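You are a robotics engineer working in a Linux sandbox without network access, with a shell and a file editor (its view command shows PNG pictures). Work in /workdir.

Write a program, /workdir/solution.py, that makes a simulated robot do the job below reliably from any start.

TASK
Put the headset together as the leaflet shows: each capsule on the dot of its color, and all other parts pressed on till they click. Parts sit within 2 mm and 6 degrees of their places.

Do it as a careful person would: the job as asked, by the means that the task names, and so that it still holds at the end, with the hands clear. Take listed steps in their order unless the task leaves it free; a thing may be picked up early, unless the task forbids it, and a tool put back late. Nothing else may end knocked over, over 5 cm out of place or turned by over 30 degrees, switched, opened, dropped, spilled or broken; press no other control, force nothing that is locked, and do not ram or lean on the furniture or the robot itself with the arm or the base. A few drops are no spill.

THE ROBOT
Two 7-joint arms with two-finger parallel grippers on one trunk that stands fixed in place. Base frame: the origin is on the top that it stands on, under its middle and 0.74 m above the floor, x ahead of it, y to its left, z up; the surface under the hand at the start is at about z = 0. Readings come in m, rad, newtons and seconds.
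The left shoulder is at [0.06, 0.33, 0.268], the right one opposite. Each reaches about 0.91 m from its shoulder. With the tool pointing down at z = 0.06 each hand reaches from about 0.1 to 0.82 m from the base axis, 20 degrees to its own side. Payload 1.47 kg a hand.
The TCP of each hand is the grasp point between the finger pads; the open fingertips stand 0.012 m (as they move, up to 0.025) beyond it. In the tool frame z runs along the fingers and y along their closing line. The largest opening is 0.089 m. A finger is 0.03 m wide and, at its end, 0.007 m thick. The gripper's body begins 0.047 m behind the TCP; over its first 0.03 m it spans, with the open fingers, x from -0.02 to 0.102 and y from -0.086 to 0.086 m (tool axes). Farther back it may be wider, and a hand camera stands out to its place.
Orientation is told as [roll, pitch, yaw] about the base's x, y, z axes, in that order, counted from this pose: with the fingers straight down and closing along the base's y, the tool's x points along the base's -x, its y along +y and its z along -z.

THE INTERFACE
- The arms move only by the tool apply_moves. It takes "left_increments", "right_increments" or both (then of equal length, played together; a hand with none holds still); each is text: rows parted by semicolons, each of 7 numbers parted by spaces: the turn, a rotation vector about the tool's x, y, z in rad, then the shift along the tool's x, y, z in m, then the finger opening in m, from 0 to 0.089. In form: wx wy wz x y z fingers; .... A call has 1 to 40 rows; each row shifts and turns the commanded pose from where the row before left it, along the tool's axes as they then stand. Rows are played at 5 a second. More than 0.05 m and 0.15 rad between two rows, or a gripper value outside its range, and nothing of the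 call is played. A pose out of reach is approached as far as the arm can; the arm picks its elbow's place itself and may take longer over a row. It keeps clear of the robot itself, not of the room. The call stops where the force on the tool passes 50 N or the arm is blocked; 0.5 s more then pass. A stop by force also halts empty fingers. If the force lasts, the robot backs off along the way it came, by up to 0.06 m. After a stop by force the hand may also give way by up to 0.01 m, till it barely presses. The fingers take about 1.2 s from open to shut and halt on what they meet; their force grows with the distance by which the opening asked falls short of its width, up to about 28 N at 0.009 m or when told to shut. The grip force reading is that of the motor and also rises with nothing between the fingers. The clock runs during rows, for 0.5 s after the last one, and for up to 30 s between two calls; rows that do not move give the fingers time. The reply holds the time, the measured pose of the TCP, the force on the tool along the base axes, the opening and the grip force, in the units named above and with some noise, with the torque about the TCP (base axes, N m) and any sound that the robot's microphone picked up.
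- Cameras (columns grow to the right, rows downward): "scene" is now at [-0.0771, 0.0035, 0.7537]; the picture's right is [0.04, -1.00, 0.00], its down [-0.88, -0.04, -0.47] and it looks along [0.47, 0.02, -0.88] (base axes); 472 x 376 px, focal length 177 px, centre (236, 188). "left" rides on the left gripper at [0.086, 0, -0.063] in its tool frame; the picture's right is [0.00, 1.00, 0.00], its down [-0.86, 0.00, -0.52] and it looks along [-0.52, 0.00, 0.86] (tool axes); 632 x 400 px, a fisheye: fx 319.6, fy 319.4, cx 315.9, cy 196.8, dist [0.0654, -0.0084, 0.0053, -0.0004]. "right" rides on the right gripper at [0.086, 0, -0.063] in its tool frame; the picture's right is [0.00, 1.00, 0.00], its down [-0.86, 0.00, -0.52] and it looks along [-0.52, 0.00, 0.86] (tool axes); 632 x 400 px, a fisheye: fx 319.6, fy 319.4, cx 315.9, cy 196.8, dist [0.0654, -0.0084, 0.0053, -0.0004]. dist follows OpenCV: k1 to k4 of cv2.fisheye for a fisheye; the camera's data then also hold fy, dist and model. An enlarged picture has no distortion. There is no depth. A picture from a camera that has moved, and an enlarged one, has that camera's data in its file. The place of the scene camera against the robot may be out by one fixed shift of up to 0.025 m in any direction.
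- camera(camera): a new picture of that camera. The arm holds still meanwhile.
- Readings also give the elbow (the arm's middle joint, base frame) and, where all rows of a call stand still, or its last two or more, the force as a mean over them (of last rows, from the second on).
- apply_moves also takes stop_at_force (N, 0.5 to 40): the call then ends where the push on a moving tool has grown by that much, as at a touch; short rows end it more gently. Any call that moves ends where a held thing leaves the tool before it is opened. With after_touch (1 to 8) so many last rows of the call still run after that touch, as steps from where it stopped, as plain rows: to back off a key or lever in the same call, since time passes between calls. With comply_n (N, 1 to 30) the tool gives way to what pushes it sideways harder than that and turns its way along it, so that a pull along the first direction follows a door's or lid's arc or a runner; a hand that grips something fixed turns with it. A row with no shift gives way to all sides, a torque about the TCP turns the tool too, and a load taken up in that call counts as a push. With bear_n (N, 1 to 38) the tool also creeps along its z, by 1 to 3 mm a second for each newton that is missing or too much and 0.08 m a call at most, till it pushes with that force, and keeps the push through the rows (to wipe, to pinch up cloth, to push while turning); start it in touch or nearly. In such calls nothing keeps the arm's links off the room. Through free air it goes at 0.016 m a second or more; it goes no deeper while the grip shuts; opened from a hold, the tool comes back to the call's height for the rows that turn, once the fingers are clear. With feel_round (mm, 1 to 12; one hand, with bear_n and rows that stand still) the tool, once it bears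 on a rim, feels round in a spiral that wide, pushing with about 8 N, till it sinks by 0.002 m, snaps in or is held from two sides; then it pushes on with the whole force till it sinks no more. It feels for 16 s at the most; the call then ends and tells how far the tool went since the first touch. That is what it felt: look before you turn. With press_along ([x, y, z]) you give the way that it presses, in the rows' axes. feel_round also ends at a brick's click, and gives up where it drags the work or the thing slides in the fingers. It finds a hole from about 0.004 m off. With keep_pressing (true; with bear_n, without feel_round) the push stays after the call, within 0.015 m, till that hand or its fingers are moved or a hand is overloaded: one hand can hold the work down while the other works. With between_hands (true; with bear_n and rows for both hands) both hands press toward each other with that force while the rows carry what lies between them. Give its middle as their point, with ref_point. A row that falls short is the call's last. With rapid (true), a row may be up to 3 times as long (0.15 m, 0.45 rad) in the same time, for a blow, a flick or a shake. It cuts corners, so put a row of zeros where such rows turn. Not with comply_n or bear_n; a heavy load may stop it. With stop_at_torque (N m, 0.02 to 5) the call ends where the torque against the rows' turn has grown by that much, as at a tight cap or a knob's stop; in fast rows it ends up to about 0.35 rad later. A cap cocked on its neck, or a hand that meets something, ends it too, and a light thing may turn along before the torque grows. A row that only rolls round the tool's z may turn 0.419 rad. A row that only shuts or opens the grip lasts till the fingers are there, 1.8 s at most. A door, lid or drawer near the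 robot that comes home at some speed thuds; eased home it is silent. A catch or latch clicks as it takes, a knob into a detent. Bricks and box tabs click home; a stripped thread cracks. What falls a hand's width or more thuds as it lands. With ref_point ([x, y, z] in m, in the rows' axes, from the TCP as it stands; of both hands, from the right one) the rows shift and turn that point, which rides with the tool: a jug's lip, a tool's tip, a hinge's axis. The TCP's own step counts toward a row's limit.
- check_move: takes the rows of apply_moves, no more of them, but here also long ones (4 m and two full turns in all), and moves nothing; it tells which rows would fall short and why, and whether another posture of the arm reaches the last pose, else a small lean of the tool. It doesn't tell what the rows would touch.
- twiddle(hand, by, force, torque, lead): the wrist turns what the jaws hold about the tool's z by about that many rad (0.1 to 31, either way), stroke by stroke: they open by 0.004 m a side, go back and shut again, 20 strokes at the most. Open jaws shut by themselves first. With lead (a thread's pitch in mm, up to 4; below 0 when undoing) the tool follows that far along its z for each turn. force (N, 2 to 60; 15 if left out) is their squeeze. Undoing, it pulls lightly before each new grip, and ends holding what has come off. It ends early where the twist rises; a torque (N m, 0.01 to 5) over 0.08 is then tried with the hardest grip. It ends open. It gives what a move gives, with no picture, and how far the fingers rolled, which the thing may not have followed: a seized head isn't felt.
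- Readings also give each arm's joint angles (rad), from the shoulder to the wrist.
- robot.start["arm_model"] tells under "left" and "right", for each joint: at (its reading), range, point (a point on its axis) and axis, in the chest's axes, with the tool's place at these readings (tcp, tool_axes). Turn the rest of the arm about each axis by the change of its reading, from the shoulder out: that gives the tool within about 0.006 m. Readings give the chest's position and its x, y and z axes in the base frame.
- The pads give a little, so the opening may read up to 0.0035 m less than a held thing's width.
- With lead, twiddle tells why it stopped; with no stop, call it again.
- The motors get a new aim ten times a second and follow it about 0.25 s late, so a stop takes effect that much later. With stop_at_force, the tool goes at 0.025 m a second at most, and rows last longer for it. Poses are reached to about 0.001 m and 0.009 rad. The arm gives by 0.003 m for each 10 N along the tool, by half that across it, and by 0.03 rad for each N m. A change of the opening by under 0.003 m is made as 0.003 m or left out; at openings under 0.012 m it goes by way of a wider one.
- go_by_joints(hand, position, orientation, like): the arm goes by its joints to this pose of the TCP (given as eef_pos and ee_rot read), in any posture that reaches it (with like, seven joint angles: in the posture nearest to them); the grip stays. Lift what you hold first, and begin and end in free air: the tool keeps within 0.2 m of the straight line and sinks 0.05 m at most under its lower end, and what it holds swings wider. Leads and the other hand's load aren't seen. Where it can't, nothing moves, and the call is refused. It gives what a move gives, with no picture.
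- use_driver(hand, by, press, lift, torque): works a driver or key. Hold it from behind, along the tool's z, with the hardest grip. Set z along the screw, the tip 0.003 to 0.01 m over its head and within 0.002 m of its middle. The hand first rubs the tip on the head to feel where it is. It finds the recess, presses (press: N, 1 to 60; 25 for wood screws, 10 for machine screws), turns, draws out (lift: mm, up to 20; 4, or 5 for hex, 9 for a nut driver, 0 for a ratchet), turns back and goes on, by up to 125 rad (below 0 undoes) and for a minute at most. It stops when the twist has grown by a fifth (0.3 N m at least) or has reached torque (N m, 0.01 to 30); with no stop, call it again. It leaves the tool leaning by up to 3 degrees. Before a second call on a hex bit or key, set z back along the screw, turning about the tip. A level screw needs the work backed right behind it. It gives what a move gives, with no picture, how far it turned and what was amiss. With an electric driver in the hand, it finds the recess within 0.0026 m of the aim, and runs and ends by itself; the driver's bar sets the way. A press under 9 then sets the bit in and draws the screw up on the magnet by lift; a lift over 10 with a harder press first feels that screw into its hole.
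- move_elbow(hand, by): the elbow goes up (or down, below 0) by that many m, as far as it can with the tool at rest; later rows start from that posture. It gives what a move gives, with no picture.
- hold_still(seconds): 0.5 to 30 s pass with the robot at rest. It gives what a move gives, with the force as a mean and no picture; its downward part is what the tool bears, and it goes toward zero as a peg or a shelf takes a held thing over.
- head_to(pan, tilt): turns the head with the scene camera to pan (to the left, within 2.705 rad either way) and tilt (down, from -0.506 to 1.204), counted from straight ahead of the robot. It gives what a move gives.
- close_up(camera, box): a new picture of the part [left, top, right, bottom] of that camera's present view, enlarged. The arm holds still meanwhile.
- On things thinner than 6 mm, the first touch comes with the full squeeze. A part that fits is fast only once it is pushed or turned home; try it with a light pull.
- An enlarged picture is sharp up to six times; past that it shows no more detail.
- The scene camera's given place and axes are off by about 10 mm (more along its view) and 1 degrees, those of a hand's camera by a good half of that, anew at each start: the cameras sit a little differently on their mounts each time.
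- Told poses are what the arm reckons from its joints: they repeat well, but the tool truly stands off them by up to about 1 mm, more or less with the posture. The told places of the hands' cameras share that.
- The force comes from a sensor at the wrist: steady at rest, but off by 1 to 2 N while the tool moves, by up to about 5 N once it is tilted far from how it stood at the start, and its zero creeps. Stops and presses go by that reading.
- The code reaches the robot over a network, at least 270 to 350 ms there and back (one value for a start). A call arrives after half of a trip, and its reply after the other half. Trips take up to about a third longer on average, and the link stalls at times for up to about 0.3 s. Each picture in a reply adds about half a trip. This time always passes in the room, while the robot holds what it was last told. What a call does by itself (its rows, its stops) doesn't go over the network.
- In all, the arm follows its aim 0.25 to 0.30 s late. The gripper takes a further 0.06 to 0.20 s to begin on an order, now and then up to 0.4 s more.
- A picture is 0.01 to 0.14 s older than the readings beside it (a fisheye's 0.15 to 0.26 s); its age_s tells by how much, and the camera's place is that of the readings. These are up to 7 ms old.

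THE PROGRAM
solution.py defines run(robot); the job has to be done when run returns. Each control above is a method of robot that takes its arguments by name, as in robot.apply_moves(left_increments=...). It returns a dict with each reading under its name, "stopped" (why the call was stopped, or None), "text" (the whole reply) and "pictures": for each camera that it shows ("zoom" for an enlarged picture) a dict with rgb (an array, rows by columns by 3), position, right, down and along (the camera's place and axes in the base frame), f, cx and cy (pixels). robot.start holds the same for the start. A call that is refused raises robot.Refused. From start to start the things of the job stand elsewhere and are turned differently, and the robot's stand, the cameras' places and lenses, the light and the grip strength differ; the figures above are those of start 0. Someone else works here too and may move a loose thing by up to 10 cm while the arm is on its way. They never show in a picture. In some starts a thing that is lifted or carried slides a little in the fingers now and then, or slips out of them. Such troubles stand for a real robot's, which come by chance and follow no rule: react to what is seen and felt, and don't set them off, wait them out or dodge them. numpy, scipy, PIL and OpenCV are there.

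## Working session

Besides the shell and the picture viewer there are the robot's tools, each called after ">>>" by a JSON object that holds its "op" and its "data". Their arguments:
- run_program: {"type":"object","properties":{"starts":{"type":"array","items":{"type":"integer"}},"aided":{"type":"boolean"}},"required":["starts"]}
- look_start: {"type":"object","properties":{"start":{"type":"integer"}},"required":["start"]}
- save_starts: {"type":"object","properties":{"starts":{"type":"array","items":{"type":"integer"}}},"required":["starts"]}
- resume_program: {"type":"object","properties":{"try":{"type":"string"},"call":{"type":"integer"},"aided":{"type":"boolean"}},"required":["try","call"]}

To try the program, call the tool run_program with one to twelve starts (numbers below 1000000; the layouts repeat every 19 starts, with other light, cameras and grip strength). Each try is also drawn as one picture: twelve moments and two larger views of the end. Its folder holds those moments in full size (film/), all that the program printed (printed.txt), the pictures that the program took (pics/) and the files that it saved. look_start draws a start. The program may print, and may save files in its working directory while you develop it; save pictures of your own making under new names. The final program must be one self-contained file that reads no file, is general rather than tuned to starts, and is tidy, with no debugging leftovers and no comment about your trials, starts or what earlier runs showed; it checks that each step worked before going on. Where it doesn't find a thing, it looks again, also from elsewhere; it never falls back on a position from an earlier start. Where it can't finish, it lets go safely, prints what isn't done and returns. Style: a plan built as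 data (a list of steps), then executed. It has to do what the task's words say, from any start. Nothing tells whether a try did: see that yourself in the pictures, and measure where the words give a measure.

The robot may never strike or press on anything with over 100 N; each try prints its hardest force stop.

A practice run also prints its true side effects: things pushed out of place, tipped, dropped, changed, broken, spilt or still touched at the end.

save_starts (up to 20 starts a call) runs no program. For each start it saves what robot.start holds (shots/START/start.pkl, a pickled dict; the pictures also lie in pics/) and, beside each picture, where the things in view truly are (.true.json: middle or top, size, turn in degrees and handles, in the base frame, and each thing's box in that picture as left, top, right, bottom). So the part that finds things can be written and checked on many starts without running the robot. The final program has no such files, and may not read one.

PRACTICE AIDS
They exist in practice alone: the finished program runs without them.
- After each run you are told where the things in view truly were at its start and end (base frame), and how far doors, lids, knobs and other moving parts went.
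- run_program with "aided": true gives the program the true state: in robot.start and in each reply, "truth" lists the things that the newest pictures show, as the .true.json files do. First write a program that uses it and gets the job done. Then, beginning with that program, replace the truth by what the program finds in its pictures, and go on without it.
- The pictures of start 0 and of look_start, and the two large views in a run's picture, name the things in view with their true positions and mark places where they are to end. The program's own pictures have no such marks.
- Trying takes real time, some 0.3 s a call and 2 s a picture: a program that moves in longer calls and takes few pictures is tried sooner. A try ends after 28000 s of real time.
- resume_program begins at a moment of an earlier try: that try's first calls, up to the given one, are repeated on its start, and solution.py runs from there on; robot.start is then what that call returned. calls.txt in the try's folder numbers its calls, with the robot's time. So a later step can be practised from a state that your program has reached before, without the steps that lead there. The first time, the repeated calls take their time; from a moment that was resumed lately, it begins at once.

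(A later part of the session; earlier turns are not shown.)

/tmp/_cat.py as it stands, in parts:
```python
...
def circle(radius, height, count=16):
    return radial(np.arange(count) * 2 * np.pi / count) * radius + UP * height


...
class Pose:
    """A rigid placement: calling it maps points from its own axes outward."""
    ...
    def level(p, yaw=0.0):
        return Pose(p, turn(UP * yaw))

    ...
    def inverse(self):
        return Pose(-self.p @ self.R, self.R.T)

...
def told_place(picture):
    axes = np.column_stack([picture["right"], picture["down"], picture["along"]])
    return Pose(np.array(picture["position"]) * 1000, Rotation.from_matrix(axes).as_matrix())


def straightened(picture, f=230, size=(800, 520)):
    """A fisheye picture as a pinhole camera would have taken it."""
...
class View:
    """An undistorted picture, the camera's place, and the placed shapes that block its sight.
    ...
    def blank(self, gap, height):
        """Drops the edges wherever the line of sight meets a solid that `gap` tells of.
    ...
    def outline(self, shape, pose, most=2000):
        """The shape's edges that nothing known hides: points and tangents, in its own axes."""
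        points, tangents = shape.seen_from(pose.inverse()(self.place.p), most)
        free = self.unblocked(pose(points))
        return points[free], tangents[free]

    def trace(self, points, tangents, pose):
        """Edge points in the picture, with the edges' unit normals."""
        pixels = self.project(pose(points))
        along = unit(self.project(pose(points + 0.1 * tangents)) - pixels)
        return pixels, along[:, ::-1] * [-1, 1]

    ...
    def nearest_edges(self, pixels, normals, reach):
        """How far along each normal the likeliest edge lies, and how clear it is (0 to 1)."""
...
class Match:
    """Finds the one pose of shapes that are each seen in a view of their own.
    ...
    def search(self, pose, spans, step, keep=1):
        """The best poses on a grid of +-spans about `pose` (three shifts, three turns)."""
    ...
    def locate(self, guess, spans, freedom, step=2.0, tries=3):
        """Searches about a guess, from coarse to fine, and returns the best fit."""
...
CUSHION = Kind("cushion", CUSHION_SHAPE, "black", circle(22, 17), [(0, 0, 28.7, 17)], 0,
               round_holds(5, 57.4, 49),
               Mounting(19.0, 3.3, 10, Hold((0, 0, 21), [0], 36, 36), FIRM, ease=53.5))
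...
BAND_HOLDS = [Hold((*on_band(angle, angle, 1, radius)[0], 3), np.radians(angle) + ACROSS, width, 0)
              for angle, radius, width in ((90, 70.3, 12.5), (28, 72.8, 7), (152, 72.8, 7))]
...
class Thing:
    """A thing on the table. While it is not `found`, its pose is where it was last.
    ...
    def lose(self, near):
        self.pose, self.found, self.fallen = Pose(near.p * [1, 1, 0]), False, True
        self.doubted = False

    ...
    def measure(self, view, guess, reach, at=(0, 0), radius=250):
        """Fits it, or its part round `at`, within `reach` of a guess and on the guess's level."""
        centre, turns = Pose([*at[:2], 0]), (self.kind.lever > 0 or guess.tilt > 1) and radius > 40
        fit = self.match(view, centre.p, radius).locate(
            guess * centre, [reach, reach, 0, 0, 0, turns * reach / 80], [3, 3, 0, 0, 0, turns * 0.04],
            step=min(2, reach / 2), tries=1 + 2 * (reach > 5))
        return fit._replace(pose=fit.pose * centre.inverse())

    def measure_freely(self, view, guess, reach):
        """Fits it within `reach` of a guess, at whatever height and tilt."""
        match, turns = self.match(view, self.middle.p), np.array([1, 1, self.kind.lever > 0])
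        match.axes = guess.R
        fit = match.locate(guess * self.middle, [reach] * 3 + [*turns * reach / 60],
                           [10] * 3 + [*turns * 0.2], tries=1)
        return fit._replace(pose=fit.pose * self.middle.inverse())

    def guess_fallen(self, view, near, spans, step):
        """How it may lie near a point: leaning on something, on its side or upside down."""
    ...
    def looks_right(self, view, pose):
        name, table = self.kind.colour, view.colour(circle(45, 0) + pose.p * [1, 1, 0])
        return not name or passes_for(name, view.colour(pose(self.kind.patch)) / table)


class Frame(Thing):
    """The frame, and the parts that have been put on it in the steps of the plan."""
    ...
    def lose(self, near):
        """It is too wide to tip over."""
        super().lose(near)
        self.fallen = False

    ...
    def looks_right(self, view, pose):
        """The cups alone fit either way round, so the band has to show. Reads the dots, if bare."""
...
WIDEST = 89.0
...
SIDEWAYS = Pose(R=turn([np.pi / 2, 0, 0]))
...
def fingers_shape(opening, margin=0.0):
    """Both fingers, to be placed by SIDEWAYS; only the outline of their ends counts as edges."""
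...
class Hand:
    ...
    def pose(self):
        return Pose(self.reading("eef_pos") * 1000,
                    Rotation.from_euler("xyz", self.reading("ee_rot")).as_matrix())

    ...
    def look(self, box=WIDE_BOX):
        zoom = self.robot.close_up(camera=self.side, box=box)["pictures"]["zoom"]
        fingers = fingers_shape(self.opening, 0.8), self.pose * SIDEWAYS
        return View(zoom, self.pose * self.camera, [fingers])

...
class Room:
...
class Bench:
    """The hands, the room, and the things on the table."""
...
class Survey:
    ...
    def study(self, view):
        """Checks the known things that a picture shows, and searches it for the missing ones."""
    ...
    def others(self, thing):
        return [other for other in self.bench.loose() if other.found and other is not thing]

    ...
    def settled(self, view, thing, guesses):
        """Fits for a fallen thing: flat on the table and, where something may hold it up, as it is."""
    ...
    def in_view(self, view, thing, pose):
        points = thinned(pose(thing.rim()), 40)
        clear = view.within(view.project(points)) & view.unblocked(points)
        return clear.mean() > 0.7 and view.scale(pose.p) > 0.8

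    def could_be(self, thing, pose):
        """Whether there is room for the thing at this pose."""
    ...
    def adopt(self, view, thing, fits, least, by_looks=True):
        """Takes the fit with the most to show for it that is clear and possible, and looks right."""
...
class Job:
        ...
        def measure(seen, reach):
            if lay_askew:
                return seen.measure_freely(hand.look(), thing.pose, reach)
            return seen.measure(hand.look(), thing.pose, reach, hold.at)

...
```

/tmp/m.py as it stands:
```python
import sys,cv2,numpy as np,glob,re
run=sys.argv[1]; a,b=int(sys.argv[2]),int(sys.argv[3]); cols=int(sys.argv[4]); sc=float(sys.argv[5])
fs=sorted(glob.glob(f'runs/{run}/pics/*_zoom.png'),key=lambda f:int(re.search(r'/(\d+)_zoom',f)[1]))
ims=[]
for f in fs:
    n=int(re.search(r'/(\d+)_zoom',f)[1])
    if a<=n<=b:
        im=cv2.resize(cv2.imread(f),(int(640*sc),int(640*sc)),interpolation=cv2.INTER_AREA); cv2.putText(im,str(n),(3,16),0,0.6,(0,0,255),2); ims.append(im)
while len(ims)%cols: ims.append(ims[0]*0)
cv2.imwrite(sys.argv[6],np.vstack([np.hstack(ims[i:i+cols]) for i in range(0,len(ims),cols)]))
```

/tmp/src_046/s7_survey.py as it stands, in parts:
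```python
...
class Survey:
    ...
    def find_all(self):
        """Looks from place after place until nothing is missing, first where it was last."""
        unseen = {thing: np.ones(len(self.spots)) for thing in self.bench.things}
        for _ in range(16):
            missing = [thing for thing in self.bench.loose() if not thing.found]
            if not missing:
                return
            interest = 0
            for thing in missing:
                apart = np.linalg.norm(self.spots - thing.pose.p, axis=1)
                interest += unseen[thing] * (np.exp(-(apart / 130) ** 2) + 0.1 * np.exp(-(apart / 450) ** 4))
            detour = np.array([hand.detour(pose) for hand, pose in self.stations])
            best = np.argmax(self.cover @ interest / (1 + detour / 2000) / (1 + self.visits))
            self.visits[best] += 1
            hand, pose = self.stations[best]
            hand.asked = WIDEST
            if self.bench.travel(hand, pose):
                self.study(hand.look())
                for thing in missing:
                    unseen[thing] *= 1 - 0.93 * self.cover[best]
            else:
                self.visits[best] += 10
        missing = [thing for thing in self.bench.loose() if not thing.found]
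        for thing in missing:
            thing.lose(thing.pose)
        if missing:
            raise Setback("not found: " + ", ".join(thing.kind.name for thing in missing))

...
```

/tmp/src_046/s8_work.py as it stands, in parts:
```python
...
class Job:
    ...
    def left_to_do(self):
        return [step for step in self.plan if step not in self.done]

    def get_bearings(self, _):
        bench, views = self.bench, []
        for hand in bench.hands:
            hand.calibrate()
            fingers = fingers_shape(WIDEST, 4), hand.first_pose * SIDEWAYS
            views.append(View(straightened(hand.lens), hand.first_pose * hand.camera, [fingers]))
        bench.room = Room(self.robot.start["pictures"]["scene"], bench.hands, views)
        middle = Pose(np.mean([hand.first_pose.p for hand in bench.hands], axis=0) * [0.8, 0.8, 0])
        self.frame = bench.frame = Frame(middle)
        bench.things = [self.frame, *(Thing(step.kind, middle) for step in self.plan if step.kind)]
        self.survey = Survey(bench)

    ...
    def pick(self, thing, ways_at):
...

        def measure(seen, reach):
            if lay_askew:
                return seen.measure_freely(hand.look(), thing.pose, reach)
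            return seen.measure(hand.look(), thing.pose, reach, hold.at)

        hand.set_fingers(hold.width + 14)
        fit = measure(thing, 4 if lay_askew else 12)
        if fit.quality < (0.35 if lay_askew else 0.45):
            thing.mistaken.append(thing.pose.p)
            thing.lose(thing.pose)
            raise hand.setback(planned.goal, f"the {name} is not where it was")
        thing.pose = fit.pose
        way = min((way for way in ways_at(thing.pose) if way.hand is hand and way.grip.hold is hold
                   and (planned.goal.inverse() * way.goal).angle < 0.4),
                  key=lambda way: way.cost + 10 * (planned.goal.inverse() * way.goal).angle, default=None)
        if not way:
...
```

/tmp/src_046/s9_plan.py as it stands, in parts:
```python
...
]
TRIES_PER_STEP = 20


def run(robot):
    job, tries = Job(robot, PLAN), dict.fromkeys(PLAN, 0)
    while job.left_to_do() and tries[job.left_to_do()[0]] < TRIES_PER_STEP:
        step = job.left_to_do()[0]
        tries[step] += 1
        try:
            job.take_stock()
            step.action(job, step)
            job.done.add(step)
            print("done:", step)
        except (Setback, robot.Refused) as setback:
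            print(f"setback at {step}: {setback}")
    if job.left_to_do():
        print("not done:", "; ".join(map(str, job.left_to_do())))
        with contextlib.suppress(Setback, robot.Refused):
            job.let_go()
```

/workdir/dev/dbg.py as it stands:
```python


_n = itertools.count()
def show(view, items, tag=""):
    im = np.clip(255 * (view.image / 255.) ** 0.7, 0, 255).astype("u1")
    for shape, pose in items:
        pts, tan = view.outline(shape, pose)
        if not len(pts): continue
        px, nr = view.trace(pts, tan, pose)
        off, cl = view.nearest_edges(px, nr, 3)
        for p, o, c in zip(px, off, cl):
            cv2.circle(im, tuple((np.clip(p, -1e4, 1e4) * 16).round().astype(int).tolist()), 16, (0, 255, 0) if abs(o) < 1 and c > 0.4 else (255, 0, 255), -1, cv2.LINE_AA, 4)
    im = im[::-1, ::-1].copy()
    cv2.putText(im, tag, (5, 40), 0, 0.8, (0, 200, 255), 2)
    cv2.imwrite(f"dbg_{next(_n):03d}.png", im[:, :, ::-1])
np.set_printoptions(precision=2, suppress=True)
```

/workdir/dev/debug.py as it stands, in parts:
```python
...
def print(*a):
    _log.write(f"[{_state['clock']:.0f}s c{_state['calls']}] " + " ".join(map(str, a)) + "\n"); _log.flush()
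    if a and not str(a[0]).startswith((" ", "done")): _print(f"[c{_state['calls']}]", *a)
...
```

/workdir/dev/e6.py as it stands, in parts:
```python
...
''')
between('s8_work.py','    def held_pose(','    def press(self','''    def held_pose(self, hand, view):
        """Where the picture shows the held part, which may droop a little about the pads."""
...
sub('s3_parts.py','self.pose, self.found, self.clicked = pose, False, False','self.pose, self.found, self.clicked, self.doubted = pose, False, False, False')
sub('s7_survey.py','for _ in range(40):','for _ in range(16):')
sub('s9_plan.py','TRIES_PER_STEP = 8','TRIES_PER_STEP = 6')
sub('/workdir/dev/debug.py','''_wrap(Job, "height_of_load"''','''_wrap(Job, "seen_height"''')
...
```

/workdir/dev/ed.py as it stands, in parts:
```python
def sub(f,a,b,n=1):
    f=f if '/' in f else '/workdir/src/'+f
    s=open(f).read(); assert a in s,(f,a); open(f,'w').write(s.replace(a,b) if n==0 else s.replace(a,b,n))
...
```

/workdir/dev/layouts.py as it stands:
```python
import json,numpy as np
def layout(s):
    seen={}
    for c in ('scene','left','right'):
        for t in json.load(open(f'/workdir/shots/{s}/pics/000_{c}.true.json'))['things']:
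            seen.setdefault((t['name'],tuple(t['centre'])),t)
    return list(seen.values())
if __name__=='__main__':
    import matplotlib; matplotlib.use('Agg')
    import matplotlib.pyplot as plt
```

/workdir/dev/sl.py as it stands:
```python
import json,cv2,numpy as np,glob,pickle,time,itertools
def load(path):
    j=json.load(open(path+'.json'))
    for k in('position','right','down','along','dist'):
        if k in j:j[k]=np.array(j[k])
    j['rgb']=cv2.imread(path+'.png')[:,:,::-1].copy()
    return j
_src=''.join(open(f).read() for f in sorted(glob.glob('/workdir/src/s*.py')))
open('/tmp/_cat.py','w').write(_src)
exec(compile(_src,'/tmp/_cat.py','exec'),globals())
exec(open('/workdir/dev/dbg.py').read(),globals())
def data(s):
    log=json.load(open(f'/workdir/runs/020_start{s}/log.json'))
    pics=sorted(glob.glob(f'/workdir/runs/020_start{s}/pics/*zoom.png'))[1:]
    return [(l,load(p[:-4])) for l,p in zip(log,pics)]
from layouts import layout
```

```bash
cd /workdir/dev; cat > /tmp/t5.py <<'E'
from sl import *
import pickle
R='/workdir/runs/047_start304/pics/'
st=pickle.load(open('/workdir/shots/0/start.pkl','rb'))
class Rb: start=st
bench=Bench(Rb); told={h.side:h.camera for h in bench.hands}
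cams={}
for side,n in (('left','003'),('right','007')):
    t=told[side]; v=View(load(R+n+'_zoom'),t)
    fit=Match((v,fingers_shape(40)),axes=t.R).locate(SIDEWAYS,[20,20,28,0,0,0],[10,10,15,.012,.012,.012],step=1,tries=6)
    cams[side]=SIDEWAYS*fit.pose.inverse()*t; print(side,fit.quality,cams[side].p-t.p)
views=[]
for h in bench.hands:
    p=load(R+'000_'+h.side); hp=told_place(p)*told[h.side].inverse()
    views.append(View(straightened(p),hp*cams[h.side],[(fingers_shape(WIDEST,4),hp*SIDEWAYS)]))
bench.room=Room(load(R+'000_scene'),bench.hands,views)
print(bench.room.leaflet.p,bench.room.walls)
def V(n,op=88.8):
    p=load(R+f'{n}_zoom'); hp=told_place(p)*told['right'].inverse()
    return View(p,hp*cams['right'],[(fingers_shape(op,0.8),hp*SIDEWAYS)])
fr=Frame(Pose.level([335,6,0],-np.pi/2-0.04)); fr.found=True
th=Thing(CUSHION,Pose([160,-242,0])); bench.frame=fr; bench.things=[fr,th]
sv=Survey.__new__(Survey); sv.bench=bench
th.mistaken.append(th.pose.p); th.lose(th.pose)
for s,a,b in((265,271,277),(284,290,297),(331,350,359)):
    sv.study(V(s)); print('study',th.found,th.pose.p,th.pose.tilt)
    view=V(a); view.companions=[V(b)]
    sifted=view.sifted(sv.others(th))
    fits=sv.settled(view,th,th.guess_fallen(sifted,th.pose(th.middle.p),[24,24,12],2.4))
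    for f in sorted(fits,key=lambda f:-f.quality)[:4]: print('  ',f.quality,f.pose.p,f.pose.tilt,sv.could_be(th,f.pose),sv.in_view(view,th,f.pose))
    sv.adopt(view,th,fits,0.45,by_looks=False); print('examine',th.found,th.pose.p,th.pose.tilt); th.lose(th.pose)
E
PYTHONPATH=.:$PYTHONPATH python /tmp/t5.py; sed -n 225,262p ../runs/047_start304/calls.txt | tr '\n' ';'
```

```text
left 0.8332129614555124 [-5.77 -4.3  -3.48]
right 0.8046005366849227 [ 0.81  1.21 -1.85]
[520.44  19.73  -0.  ] [(array([0.02, 1.  , 0.  ]), np.float64(690.0)), (array([ 1.  , -0.02,  0.  ]), np.float64(770.0))]
study True [ 162.06 -239.14    0.  ] 3.332000937312528e-08
   0.7020858856143863 [ 160.11 -241.45    0.  ] 0.0 True True
   0.6984600599870748 [ 160.03 -241.49    0.  ] 0.0 True True
   0.6983182644110133 [ 160.08 -241.49    0.  ] 0.0 True True
   0.6961340452858309 [ 160.05 -241.5     0.  ] 0.0 True True
examine True [ 160.11 -241.45    0.  ] 0.0
study True [ 160.52 -238.27    0.  ] 2.580956827951785e-08
   0.6495990790248667 [ 160.38 -241.47    0.  ] 0.0 True True
   0.6491646516456954 [ 160.38 -241.47    0.  ] 1.4901161193847656e-08 True True
   0.6482488102970015 [ 160.34 -241.49    0.  ] 0.0 True True
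   0.6467045905455463 [ 160.42 -241.44    0.  ] 0.0 True True
examine True [ 160.38 -241.47    0.  ] 0.0
study True [ 168.83 -234.78    0.  ] 0.0
   0.7063153959912577 [ 159.93 -241.61    0.  ] 1.4901161193847656e-08 True True
   0.706002063707298 [ 159.96 -241.62    0.  ] 0.0 True True
   0.7033865309665327 [ 159.97 -241.61    0.  ] 2.1073424255447017e-08 True True
   0.39405927679292946 [ 161.2  -241.14   17.  ] 3.1415926237874707 True True
examine True [ 159.93 -241.61    0.  ] 1.4901161193847656e-08
225 365.6 s apply_moves;226 367.0 s apply_moves;227 367.3 s close_up;228 388.9 s check_move;229 391.3 s apply_moves;230 393.7 s apply_moves;231 394.7 s apply_moves;232 395.0 s close_up;233 395.9 s check_move;234 396.9 s apply_moves;235 400.1 s apply_moves;236 401.6 s apply_moves;237 402.7 s apply_moves;238 403.0 s close_up;239 414.1 s check_move;240 416.1 s apply_moves;241 417.4 s move_elbow;242 419.4 s apply_moves;243 420.9 s apply_moves;244 421.2 s close_up;245 442.5 s check_move;246 445.2 s apply_moves;247 447.6 s apply_moves;248 448.6 s apply_moves;249 448.9 s close_up;250 450.0 s check_move;251 451.1 s apply_moves;252 453.1 s apply_moves;253 455.4 s apply_moves;254 456.8 s apply_moves;255 457.8 s apply_moves;256 458.1 s close_up;257 467.7 s check_move;258 469.7 s apply_moves;259 471.4 s apply_moves;260 472.8 s apply_moves;261 473.1 s close_up;262 490.7 s check_move;
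```

```bash
cd /workdir; cp solution.py /tmp/final_047.py; cat > solution.py <<'E'
def run(robot):
    s = robot.start
    print({k: s[k] for k in s if "width" in k or "eef" in k or "ee_rot" in k})
    for _ in range(4):
        r = robot.hold_still(seconds=0.5)
        print(r["left_width"], r["right_width"])
E
```

```text
(no output)
```

>>> {"op": "resume_program", "data": {"try": "047_start304", "call": 5}}

```text
start 304: the program ran to its end; ended at 12 s after 4 calls; force stops 0; side effects: none; picture: runs/048_start304/film.png
truly, at the start (base frame, m): headset frame middle [0.395, 0.019, 0.009], turned -89.0 degrees; blue speaker capsule middle [0.187, -0.134, 0.009], turned 113.0 degrees; red speaker capsule middle [0.255, 0.237, 0.009], turned 66.0 degrees; speaker grille middle [0.327, -0.118, 0.008], turned 78.0 degrees; ear cushion middle [0.335, 0.202, 0.008], turned -130.0 degrees; speaker grille middle [0.48, -0.251, 0.008], turned -62.0 degrees; ear cushion middle [0.16, -0.242, 0.008], turned -151.0 degrees; microphone boom middle [0.5, 0.349, 0.012], turned -83.0 degrees; foam windscreen middle [0.373, -0.193, 0.012], turned 4.0 degrees; headset leaflet middle [0.622, 0.022, 0.133], turned -90.0 degrees
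truly, at the end (base frame, m): headset frame middle [0.395, 0.019, 0.009], turned -89.0 degrees; blue speaker capsule middle [0.187, -0.134, 0.009], turned 113.0 degrees; red speaker capsule middle [0.255, 0.237, 0.009], turned 66.0 degrees; speaker grille middle [0.327, -0.118, 0.008], turned 78.0 degrees; ear cushion middle [0.335, 0.202, 0.008], turned -130.0 degrees; speaker grille middle [0.48, -0.251, 0.008], turned -62.0 degrees; ear cushion middle [0.16, -0.242, 0.008], turned -151.0 degrees; microphone boom middle [0.5, 0.349, 0.012], turned -83.0 degrees; foam windscreen middle [0.373, -0.193, 0.012], turned 4.0 degrees; headset leaflet middle [0.622, 0.022, 0.133], turned -90.0 degrees
{'left_eef_pos': [0.4643, 0.2354, 0.2773], 'left_ee_rot': [0.0, 0.0, 0.0], 'left_width': 0.0399, 'right_eef_pos': [0.4139, -0.2073, 0.2465], 'right_ee_rot': [0.0, 0.0, -0.002], 'right_width': 0.0396}
0.0399 0.0396
0.0399 0.0396
0.0399 0.0396
0.0399 0.0396
```

```bash
cd /workdir; cp /tmp/final_047.py solution.py
```

```text
(no output)
```

```bash
cd /workdir; python /tmp/m.py 047_start303 330 900 9 0.25 /tmp/b.png; for d in runs/04[5-7]_start*; do tail -1 $d/calls.txt | awk '{printf "%d ", $2}'; done
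```

```text
582 649 799 650 657 1065 1930 1017 588 742 1100 625 658 856 977 1040 653 581 609 718 1059 1204 768 751 584 508 629 4391 10160 773 636 540 765 590 542 593 
```

View /tmp/b.png

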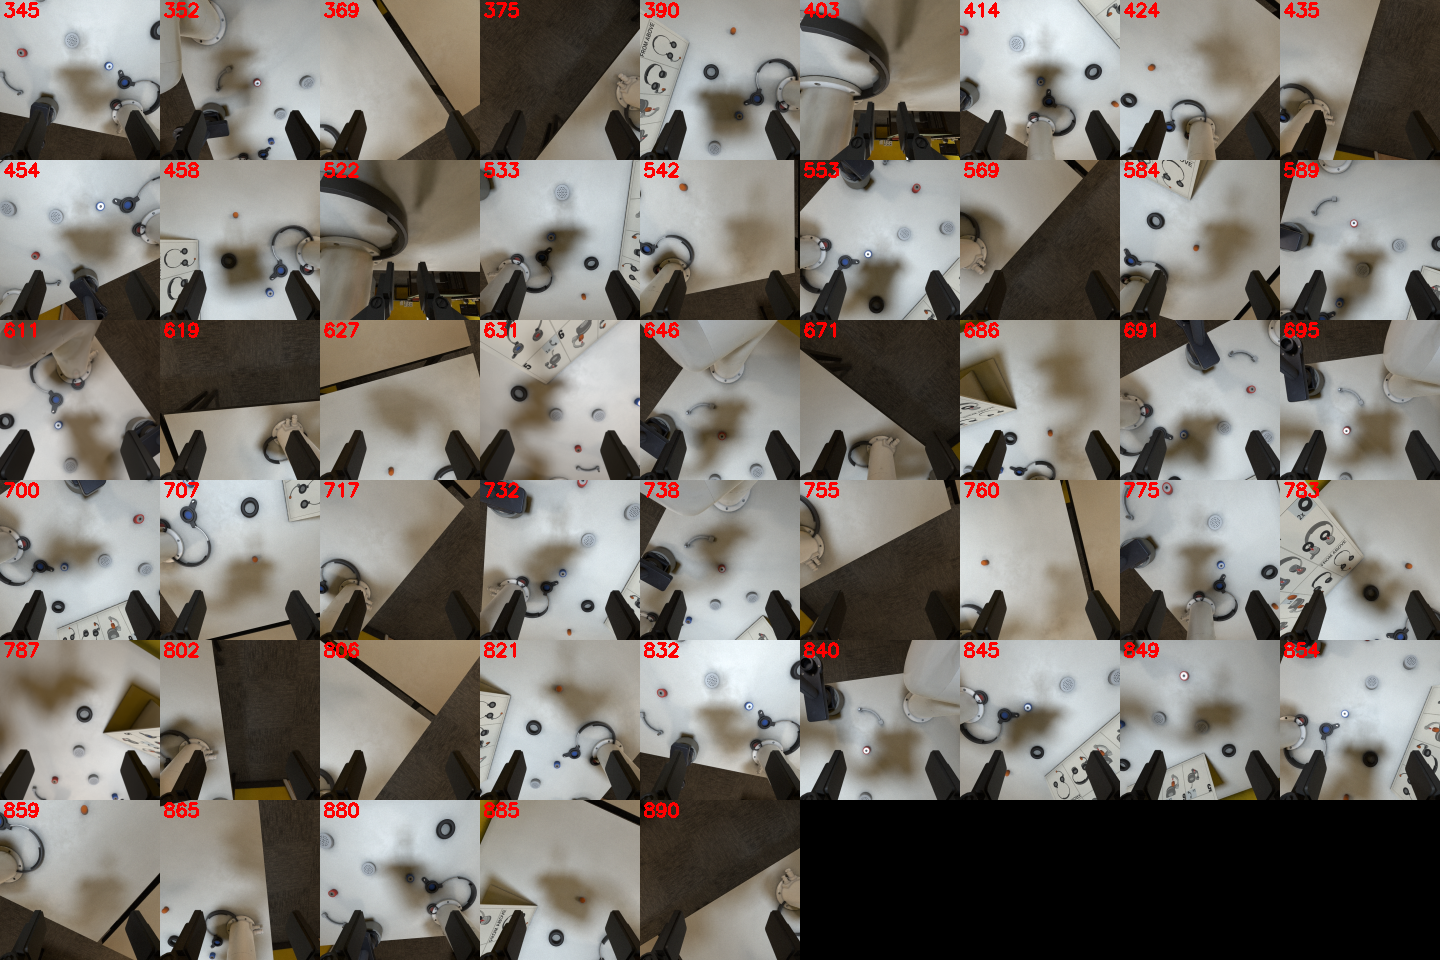

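```bash
cd /workdir/dev; cat > /tmp/t6.py <<'E'
from sl import *
import pickle
R='/workdir/runs/047_start303/pics/'
st=pickle.load(open('/workdir/shots/0/start.pkl','rb'))
class Rb: start=st
bench=Bench(Rb); told={h.side:h.camera for h in bench.hands}
cams={}
for side,n in (('left','003'),('right','007')):
    t=told[side]; v=View(load(R+n+'_zoom'),t)
    fit=Match((v,fingers_shape(40)),axes=t.R).locate(SIDEWAYS,[20,20,28,0,0,0],[10,10,15,.012,.012,.012],step=1,tries=6)
    cams[side]=SIDEWAYS*fit.pose.inverse()*t; print(side,fit.quality,cams[side].p-t.p)
views=[]
for h in bench.hands:
    p=load(R+'000_'+h.side); hp=told_place(p)*told[h.side].inverse()
    views.append(View(straightened(p),hp*cams[h.side],[(fingers_shape(WIDEST,4),hp*SIDEWAYS)]))
bench.room=Room(load(R+'000_scene'),bench.hands,views)
def V(n,op=88.8):
    p=load(R+f'{n}_zoom'); hp=told_place(p)*told['right'].inverse()
    v=View(p,hp*cams['right'],[(fingers_shape(op,0.8),hp*SIDEWAYS)]); v.hp=hp; v.rgb=p['rgb']; return v
fr=Frame(Pose([145,-334,0])); bench.frame=fr; bench.things=[fr]
sv=Survey.__new__(Survey); sv.bench=bench
sv.study(V(458)); print(fr.found,fr.pose.p,fr.pose.yaw); P=fr.pose
for n in (140,146,157,290,297,345,390,414,424,454,458,533,542,700,707,732,775,821,832,880):
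    v=V(n); v.shows_table=v.blank(bench.room.sight_gap,800); f=fr.measure(v,P,5)
    print(n,round(f.quality,2),f.count,f.pose.p,sv.in_view(v,fr,f.pose),fr.looks_right(v,f.pose))
ims=[]
for n in (403,522):
    v=V(n,26.5); at=BAND_HOLDS[0].at
    f=fr.measure(v,P,12,at); print(n,'tilt',v.hp.tilt,f.quality,f.count,f.pose.p,f.pose.yaw)
    v.shows_table=v.blank(bench.room.sight_gap,800); g=fr.measure(v,P,12,at); print('  blanked',g.quality,g.count,g.pose.p)
    im=v.rgb[:,:,::-1].copy(); im=(255*(im/255.)**0.6).astype(np.uint8)
    px,nn=v.trace(*v.outline(fr.shape,f.pose),f.pose); off,cl=v.nearest_edges(px,nn,2.5)
    for q,o,c_ in zip(px,off,cl):
        cv2.circle(im,tuple(np.clip(q,-1e4,1e4).round().astype(int).tolist()),1,(0,255,0) if c_*np.exp(-.5*(o/.9)**2)>0.4 else (0,0,255),-1)
    ims.append(im)
cv2.imwrite('/tmp/a.png',np.hstack(ims))
E
PYTHONPATH=.:$PYTHONPATH python /tmp/t6.py
cd ../runs; python - <<'E'
import glob,re
rows=[]
for f in sorted(glob.glob('04[0-6]_*/log.txt')):
    L=open(f).read().split('\n'); 
    for i,l in enumerate(L):
        if re.search(r'\]  pick ',l):
            for j in range(i+1,min(i+25,len(L))):
                m=re.search(r'picture \d+ \w+ .*? y-?[\d.]+( t([\d.]+))?',L[j])
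                if m:
                    k=re.search(r'fit (.*?) r12/250 q([\d.]+)/(\d+).*moved ([\d.]+)',L[j+1])
                    if k: rows.append((float(k[2]),int(k[3]),k[1],float(m[2] or 0),float(k[4]),f[:12]))
                    break
rows.sort()
print(len(rows))
for r in rows:
    if 0.17<r[0]<0.58: print(r)
print('steep',sorted(r[0] for r in rows if r[3]>0.6))
print('low',[r[0] for r in rows if r[0]<=0.17])
E
```

```text
left 0.8409177081381756 [ 0.4   2.52 -3.19]
right 0.8518416908140118 [-6.   -7.6   2.38]
True [ 134.25 -272.14   -0.  ] -3.0848674126522297
140 0.73 963 [ 133.02 -269.13   -0.  ] False True
146 0.68 971 [ 133.68 -269.99    0.  ] True True
157 0.76 415 [ 130.98 -269.95   -0.  ] False False
290 0.63 1043 [ 134.96 -268.68   -0.  ] False True
297 0.68 740 [ 135.41 -271.91   -0.  ] False True
345 0.69 930 [ 133.82 -267.85   -0.  ] False True
390 0.71 1032 [ 135.01 -271.06   -0.  ] True True
414 0.62 1041 [ 133.95 -267.78   -0.  ] False True
424 0.73 560 [ 135.34 -273.26   -0.  ] False True
454 0.71 850 [ 134.3  -269.55   -0.  ] False True
458 0.71 1042 [ 134.25 -272.13   -0.  ] True True
533 0.59 1021 [ 132.84 -267.86   -0.  ] False True
542 0.67 721 [ 134.96 -271.38   -0.  ] False True
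700 0.64 922 [ 131.41 -269.47   -0.  ] False True
707 0.71 1024 [ 133.32 -269.47   -0.  ] True True
732 0.63 945 [ 131.81 -267.61   -0.  ] False True
775 0.65 969 [ 132.7  -267.08   -0.  ] False True
821 0.67 965 [ 135.53 -272.04   -0.  ] True True
832 0.69 930 [ 133.73 -267.81   -0.  ] False True
880 0.64 1050 [ 134.86 -268.61   -0.  ] False True
403 tilt 0.5221933118628331 0.4297245419676751 303 [ 140.31 -270.15    0.  ] 3.1092025828795133
  blanked 0.5882229871590585 203 [ 132.35 -270.42    0.  ]
522 tilt 0.515860056609964 0.38732748381445276 355 [ 133.27 -270.01   -0.  ] -3.08728789384036
  blanked 0.5878938593129203 200 [ 131.77 -270.29    0.  ]
525
(0.18, 306, 'red capsule', 0.0, 16.6, '046_start138')
(0.2, 307, 'blue capsule', 0.0, 10.6, '042_start70/')
(0.23, 204, 'boom', 0.0, 11.0, '046_start97/')
(0.38, 98, 'foam', 0.0, 11.7, '040_start69/')
(0.48, 98, 'foam', 0.0, 4.1, '045_start98/')
(0.48, 194, 'grille', 0.0, 0.3, '040_start39/')
(0.48, 194, 'grille', 0.0, 1.0, '046_start172')
(0.49, 192, 'grille', 0.0, 2.9, '042_start70/')
(0.5, 193, 'grille', 0.0, 2.7, '042_start70/')
(0.5, 194, 'grille', 0.0, 0.6, '045_start108')
(0.51, 166, 'cushion', 0.0, 0.5, '042_start68/')
(0.51, 166, 'cushion', 0.0, 0.7, '040_start45/')
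(0.51, 176, 'cushion', 0.52, 2.4, '042_start65/')
(0.52, 170, 'cushion', 0.0, 0.1, '045_start119')
(0.52, 194, 'grille', 0.0, 0.3, '042_start77/')
(0.52, 447, 'boom', 0.0, 0.7, '045_start107')
(0.53, 166, 'cushion', 0.0, 0.6, '045_start119')
(0.53, 166, 'cushion', 0.0, 1.2, '045_start107')
(0.53, 167, 'cushion', 0.0, 1.1, '040_start51/')
(0.53, 168, 'cushion', 0.0, 0.3, '040_start39/')
(0.53, 168, 'cushion', 0.0, 2.9, '040_start51/')
(0.53, 175, 'cushion', 0.53, 0.7, '040_start46/')
(0.53, 193, 'grille', 0.0, 2.1, '045_start119')
(0.53, 194, 'grille', 0.0, 2.3, '045_start153')
(0.53, 284, 'boom', 0.01, 1.1, '040_start60/')
(0.53, 288, 'boom', 0.0, 1.5, '040_start58/')
(0.54, 168, 'cushion', 0.0, 0.4, '040_start39/')
(0.54, 169, 'cushion', 0.0, 0.1, '046_start105')
(0.54, 194, 'grille', 0.0, 2.3, '040_start51/')
(0.54, 194, 'grille', 0.0, 3.0, '040_start58/')
(0.54, 241, 'boom', 0.0, 1.6, '042_start77/')
(0.55, 98, 'foam', 0.0, 2.5, '046_start102')
(0.55, 98, 'foam', 0.0, 5.1, '042_start70/')
(0.55, 173, 'cushion', 0.52, 1.7, '046_start104')
(0.55, 194, 'grille', 0.0, 1.7, '046_start96/')
(0.55, 194, 'grille', 0.0, 2.1, '040_start39/')
(0.56, 168, 'cushion', 0.0, 2.3, '042_start70/')
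(0.56, 175, 'cushion', 0.26, 0.4, '042_start77/')
(0.56, 193, 'grille', 0.0, 2.1, '042_start77/')
(0.56, 233, 'boom', 0.0, 3.5, '045_start134')
(0.56, 234, 'boom', 0.52, 2.8, '046_start127')
(0.56, 286, 'boom', 0.0, 1.7, '042_start94/')
(0.56, 306, 'boom', 0.0, 0.9, '042_start63/')
(0.56, 326, 'boom', 0.0, 1.6, '045_start96/')
(0.56, 447, 'boom', 0.0, 2.5, '045_start119')
(0.57, 166, 'cushion', 0.0, 1.7, '040_start58/')
(0.57, 258, 'boom', 0.52, 1.2, '045_start108')
(0.57, 276, 'boom', 0.0, 2.2, '045_start153')
(0.57, 332, 'boom', 0.0, 1.3, '046_start96/')
(0.57, 339, 'boom', 0.52, 1.4, '046_start105')
(0.57, 339, 'boom', 0.52, 1.4, '046_start105')
steep []
low [0.08, 0.09, 0.1, 0.1, 0.1, 0.11, 0.12, 0.13, 0.13, 0.14, 0.14, 0.16, 0.17, 0.17, 0.17]
```

View /tmp/a.png

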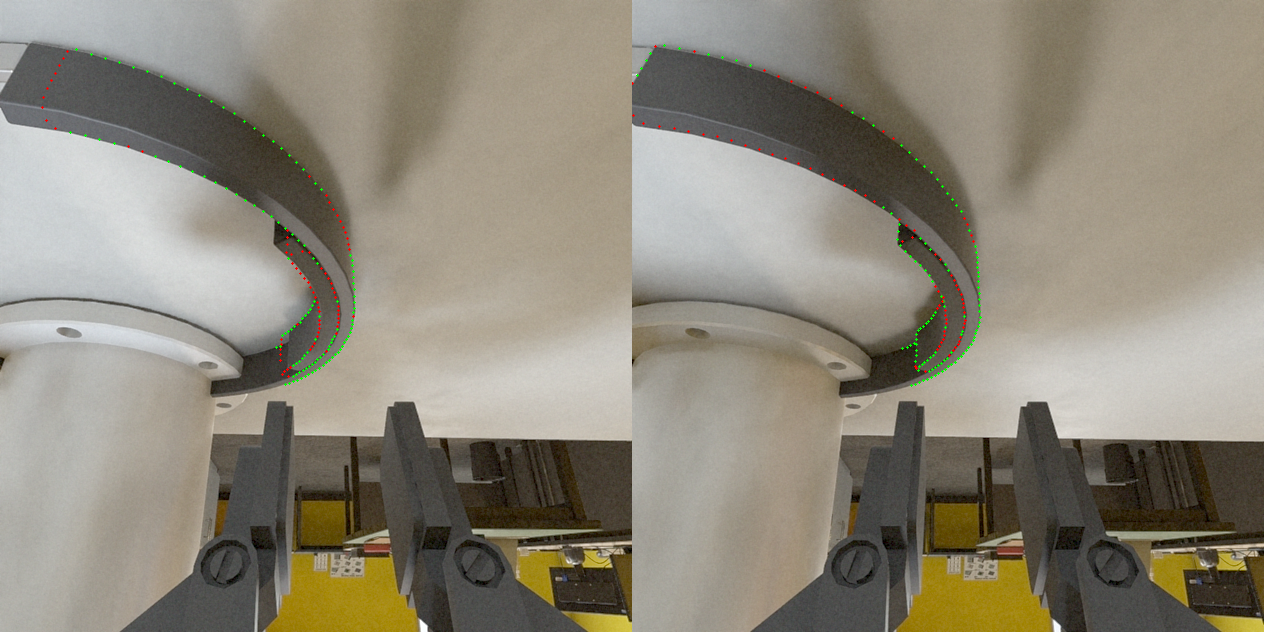

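```bash
cd /workdir/dev; cat > /tmp/e90.py <<'E'
from ed import *
sub('s8_work.py','''        def measure(seen, reach):
            if lay_askew:
                return seen.measure_freely(hand.look(), thing.pose, reach)
            return seen.measure(hand.look(), thing.pose, reach, hold.at)
''','''        def measure(seen, reach):
            view = hand.look()
            if thing is self.frame:
                view.shows_table = view.blank(bench.room.sight_gap, 800)
            if lay_askew:
                return seen.measure_freely(view, thing.pose, reach)
            return seen.measure(view, thing.pose, reach, hold.at)
''')
sub('s8_work.py','if fit.quality < (0.35 if lay_askew else 0.45):','if fit.quality < 0.35:')
sub('s8_work.py','''    def get_bearings(self, _):''','''    def clock(self):
        return max(hand.reply["clock"] for hand in self.bench.hands)

    def get_bearings(self, _):''')
sub('s7_survey.py','''            thing.lose(thing.pose)
        if missing:''','''            thing.lose(thing.pose)
            thing.mistaken.clear()
        if missing:''')
sub('s9_plan.py','TRIES_PER_STEP = 20\n','TRIES_PER_STEP, MOST_SECONDS = 20, 2000\n')
sub('s9_plan.py','''    while job.left_to_do() and tries[job.left_to_do()[0]] < TRIES_PER_STEP:
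''','''    while job.left_to_do() and tries[job.left_to_do()[0]] < TRIES_PER_STEP and job.clock() < MOST_SECONDS:
''')
E
cat ed.py; PYTHONPATH=.:$PYTHONPATH python /tmp/e90.py; cd ..; python -c "
import pickle;print(pickle.load(open('shots/0/start.pkl','rb'))['clock'])"; cat > dev/x90.py <<'E'
MOST_SECONDS = 1000
E
./build.sh dev/x90.py
```

```text
def sub(f,a,b,n=1):
    f=f if '/' in f else '/workdir/src/'+f
    s=open(f).read(); assert a in s,(f,a); open(f,'w').write(s.replace(a,b) if n==0 else s.replace(a,b,n))
def between(f,a,b,new):
    f=f if '/' in f else '/workdir/src/'+f
    s=open(f).read(); i=s.index(a); j=s.index(b,i) if b else len(s); open(f,'w').write(s[:i]+new+s[j:])
0.0
2005 solution.py
```

>>> {"op": "run_program", "data": {"starts": [303,304]}}

```text
start 303: the program ran to its end; ended at 783 s after 466 calls; force stops 0; side effects: none; picture: runs/049_start303/film.png
truly, at the start (base frame, m): headset frame middle [0.234, -0.341, 0.009], turned -180.0 degrees; blue speaker capsule middle [0.227, -0.187, 0.009], turned 58.0 degrees; red speaker capsule middle [0.196, 0.109, 0.009], turned 177.0 degrees; speaker grille middle [0.379, 0.078, 0.008], turned 104.0 degrees; ear cushion middle [0.525, 0.128, 0.008], turned -10.0 degrees; speaker grille middle [0.275, -0.044, 0.008], turned -6.0 degrees; ear cushion middle [0.377, -0.308, 0.008], turned 58.0 degrees; microphone boom middle [0.073, 0.141, 0.012], turned -74.0 degrees; foam windscreen middle [0.347, -0.477, 0.012], turned -3.0 degrees; headset leaflet middle [0.586, -0.178, 0.133], turned -90.0 degrees
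truly, at the end (base frame, m): headset frame middle [0.24, -0.182, 0.009], turned -179.0 degrees; blue speaker capsule middle [0.28, -0.118, 0.014], turned 58.0 degrees; red speaker capsule middle [0.18, -0.119, 0.014], turned 163.0 degrees; speaker grille middle [0.181, -0.119, 0.018], turned 105.0 degrees; ear cushion middle [0.181, -0.119, 0.027], turned -99.0 degrees; speaker grille middle [0.281, -0.118, 0.018], turned -19.0 degrees; ear cushion middle [0.281, -0.118, 0.027], turned 102.0 degrees; microphone boom middle [0.287, -0.054, 0.015], turned -179.0 degrees; foam windscreen middle [0.261, -0.018, 0.025], turned 77.0 degrees; headset leaflet middle [0.586, -0.178, 0.133], turned -90.0 degrees
[c341] setback at boom onto the peg: the right hand did not get through
[c361] setback at boom onto the peg: no hand gets there
[c366] setback at boom onto the peg: no hand gets there
[c366] setback at boom onto the peg: no hand gets there
[c366] setback at boom onto the peg: no hand gets there
[c466] end: 783 s, 52 pictures, real 1047 s, cpu 97

start 304: the program ran to its end; ended at 575 s after 357 calls; force stops 0; side effects: none; picture: runs/049_start304/film.png
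truly, at the start (base frame, m): headset frame middle [0.395, 0.019, 0.009], turned -89.0 degrees; blue speaker capsule middle [0.187, -0.134, 0.009], turned 113.0 degrees; red speaker capsule middle [0.255, 0.237, 0.009], turned 66.0 degrees; speaker grille middle [0.327, -0.118, 0.008], turned 78.0 degrees; ear cushion middle [0.335, 0.202, 0.008], turned -130.0 degrees; speaker grille middle [0.48, -0.251, 0.008], turned -62.0 degrees; ear cushion middle [0.16, -0.242, 0.008], turned -151.0 degrees; microphone boom middle [0.5, 0.349, 0.012], turned -83.0 degrees; foam windscreen middle [0.373, -0.193, 0.012], turned 4.0 degrees; headset leaflet middle [0.622, 0.022, 0.133], turned -90.0 degrees
truly, at the end (base frame, m): headset frame middle [0.404, 0.019, 0.009], turned -89.0 degrees; blue speaker capsule middle [0.339, 0.06, 0.014], turned 55.0 degrees; red speaker capsule middle [0.342, -0.041, 0.014], turned 68.0 degrees; speaker grille middle [0.339, 0.059, 0.018], turned 94.0 degrees; ear cushion middle [0.339, 0.059, 0.027], turned -145.0 degrees; speaker grille middle [0.342, -0.041, 0.018], turned 14.0 degrees; ear cushion middle [0.342, -0.041, 0.027], turned -149.0 degrees; microphone boom middle [0.275, 0.066, 0.015], turned -88.0 degrees; foam windscreen middle [0.239, 0.039, 0.025], turned 61.0 degrees; headset leaflet middle [0.622, 0.022, 0.133], turned -90.0 degrees
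[c357] end: 574 s, 42 pictures, real 773 s, cpu 42
```

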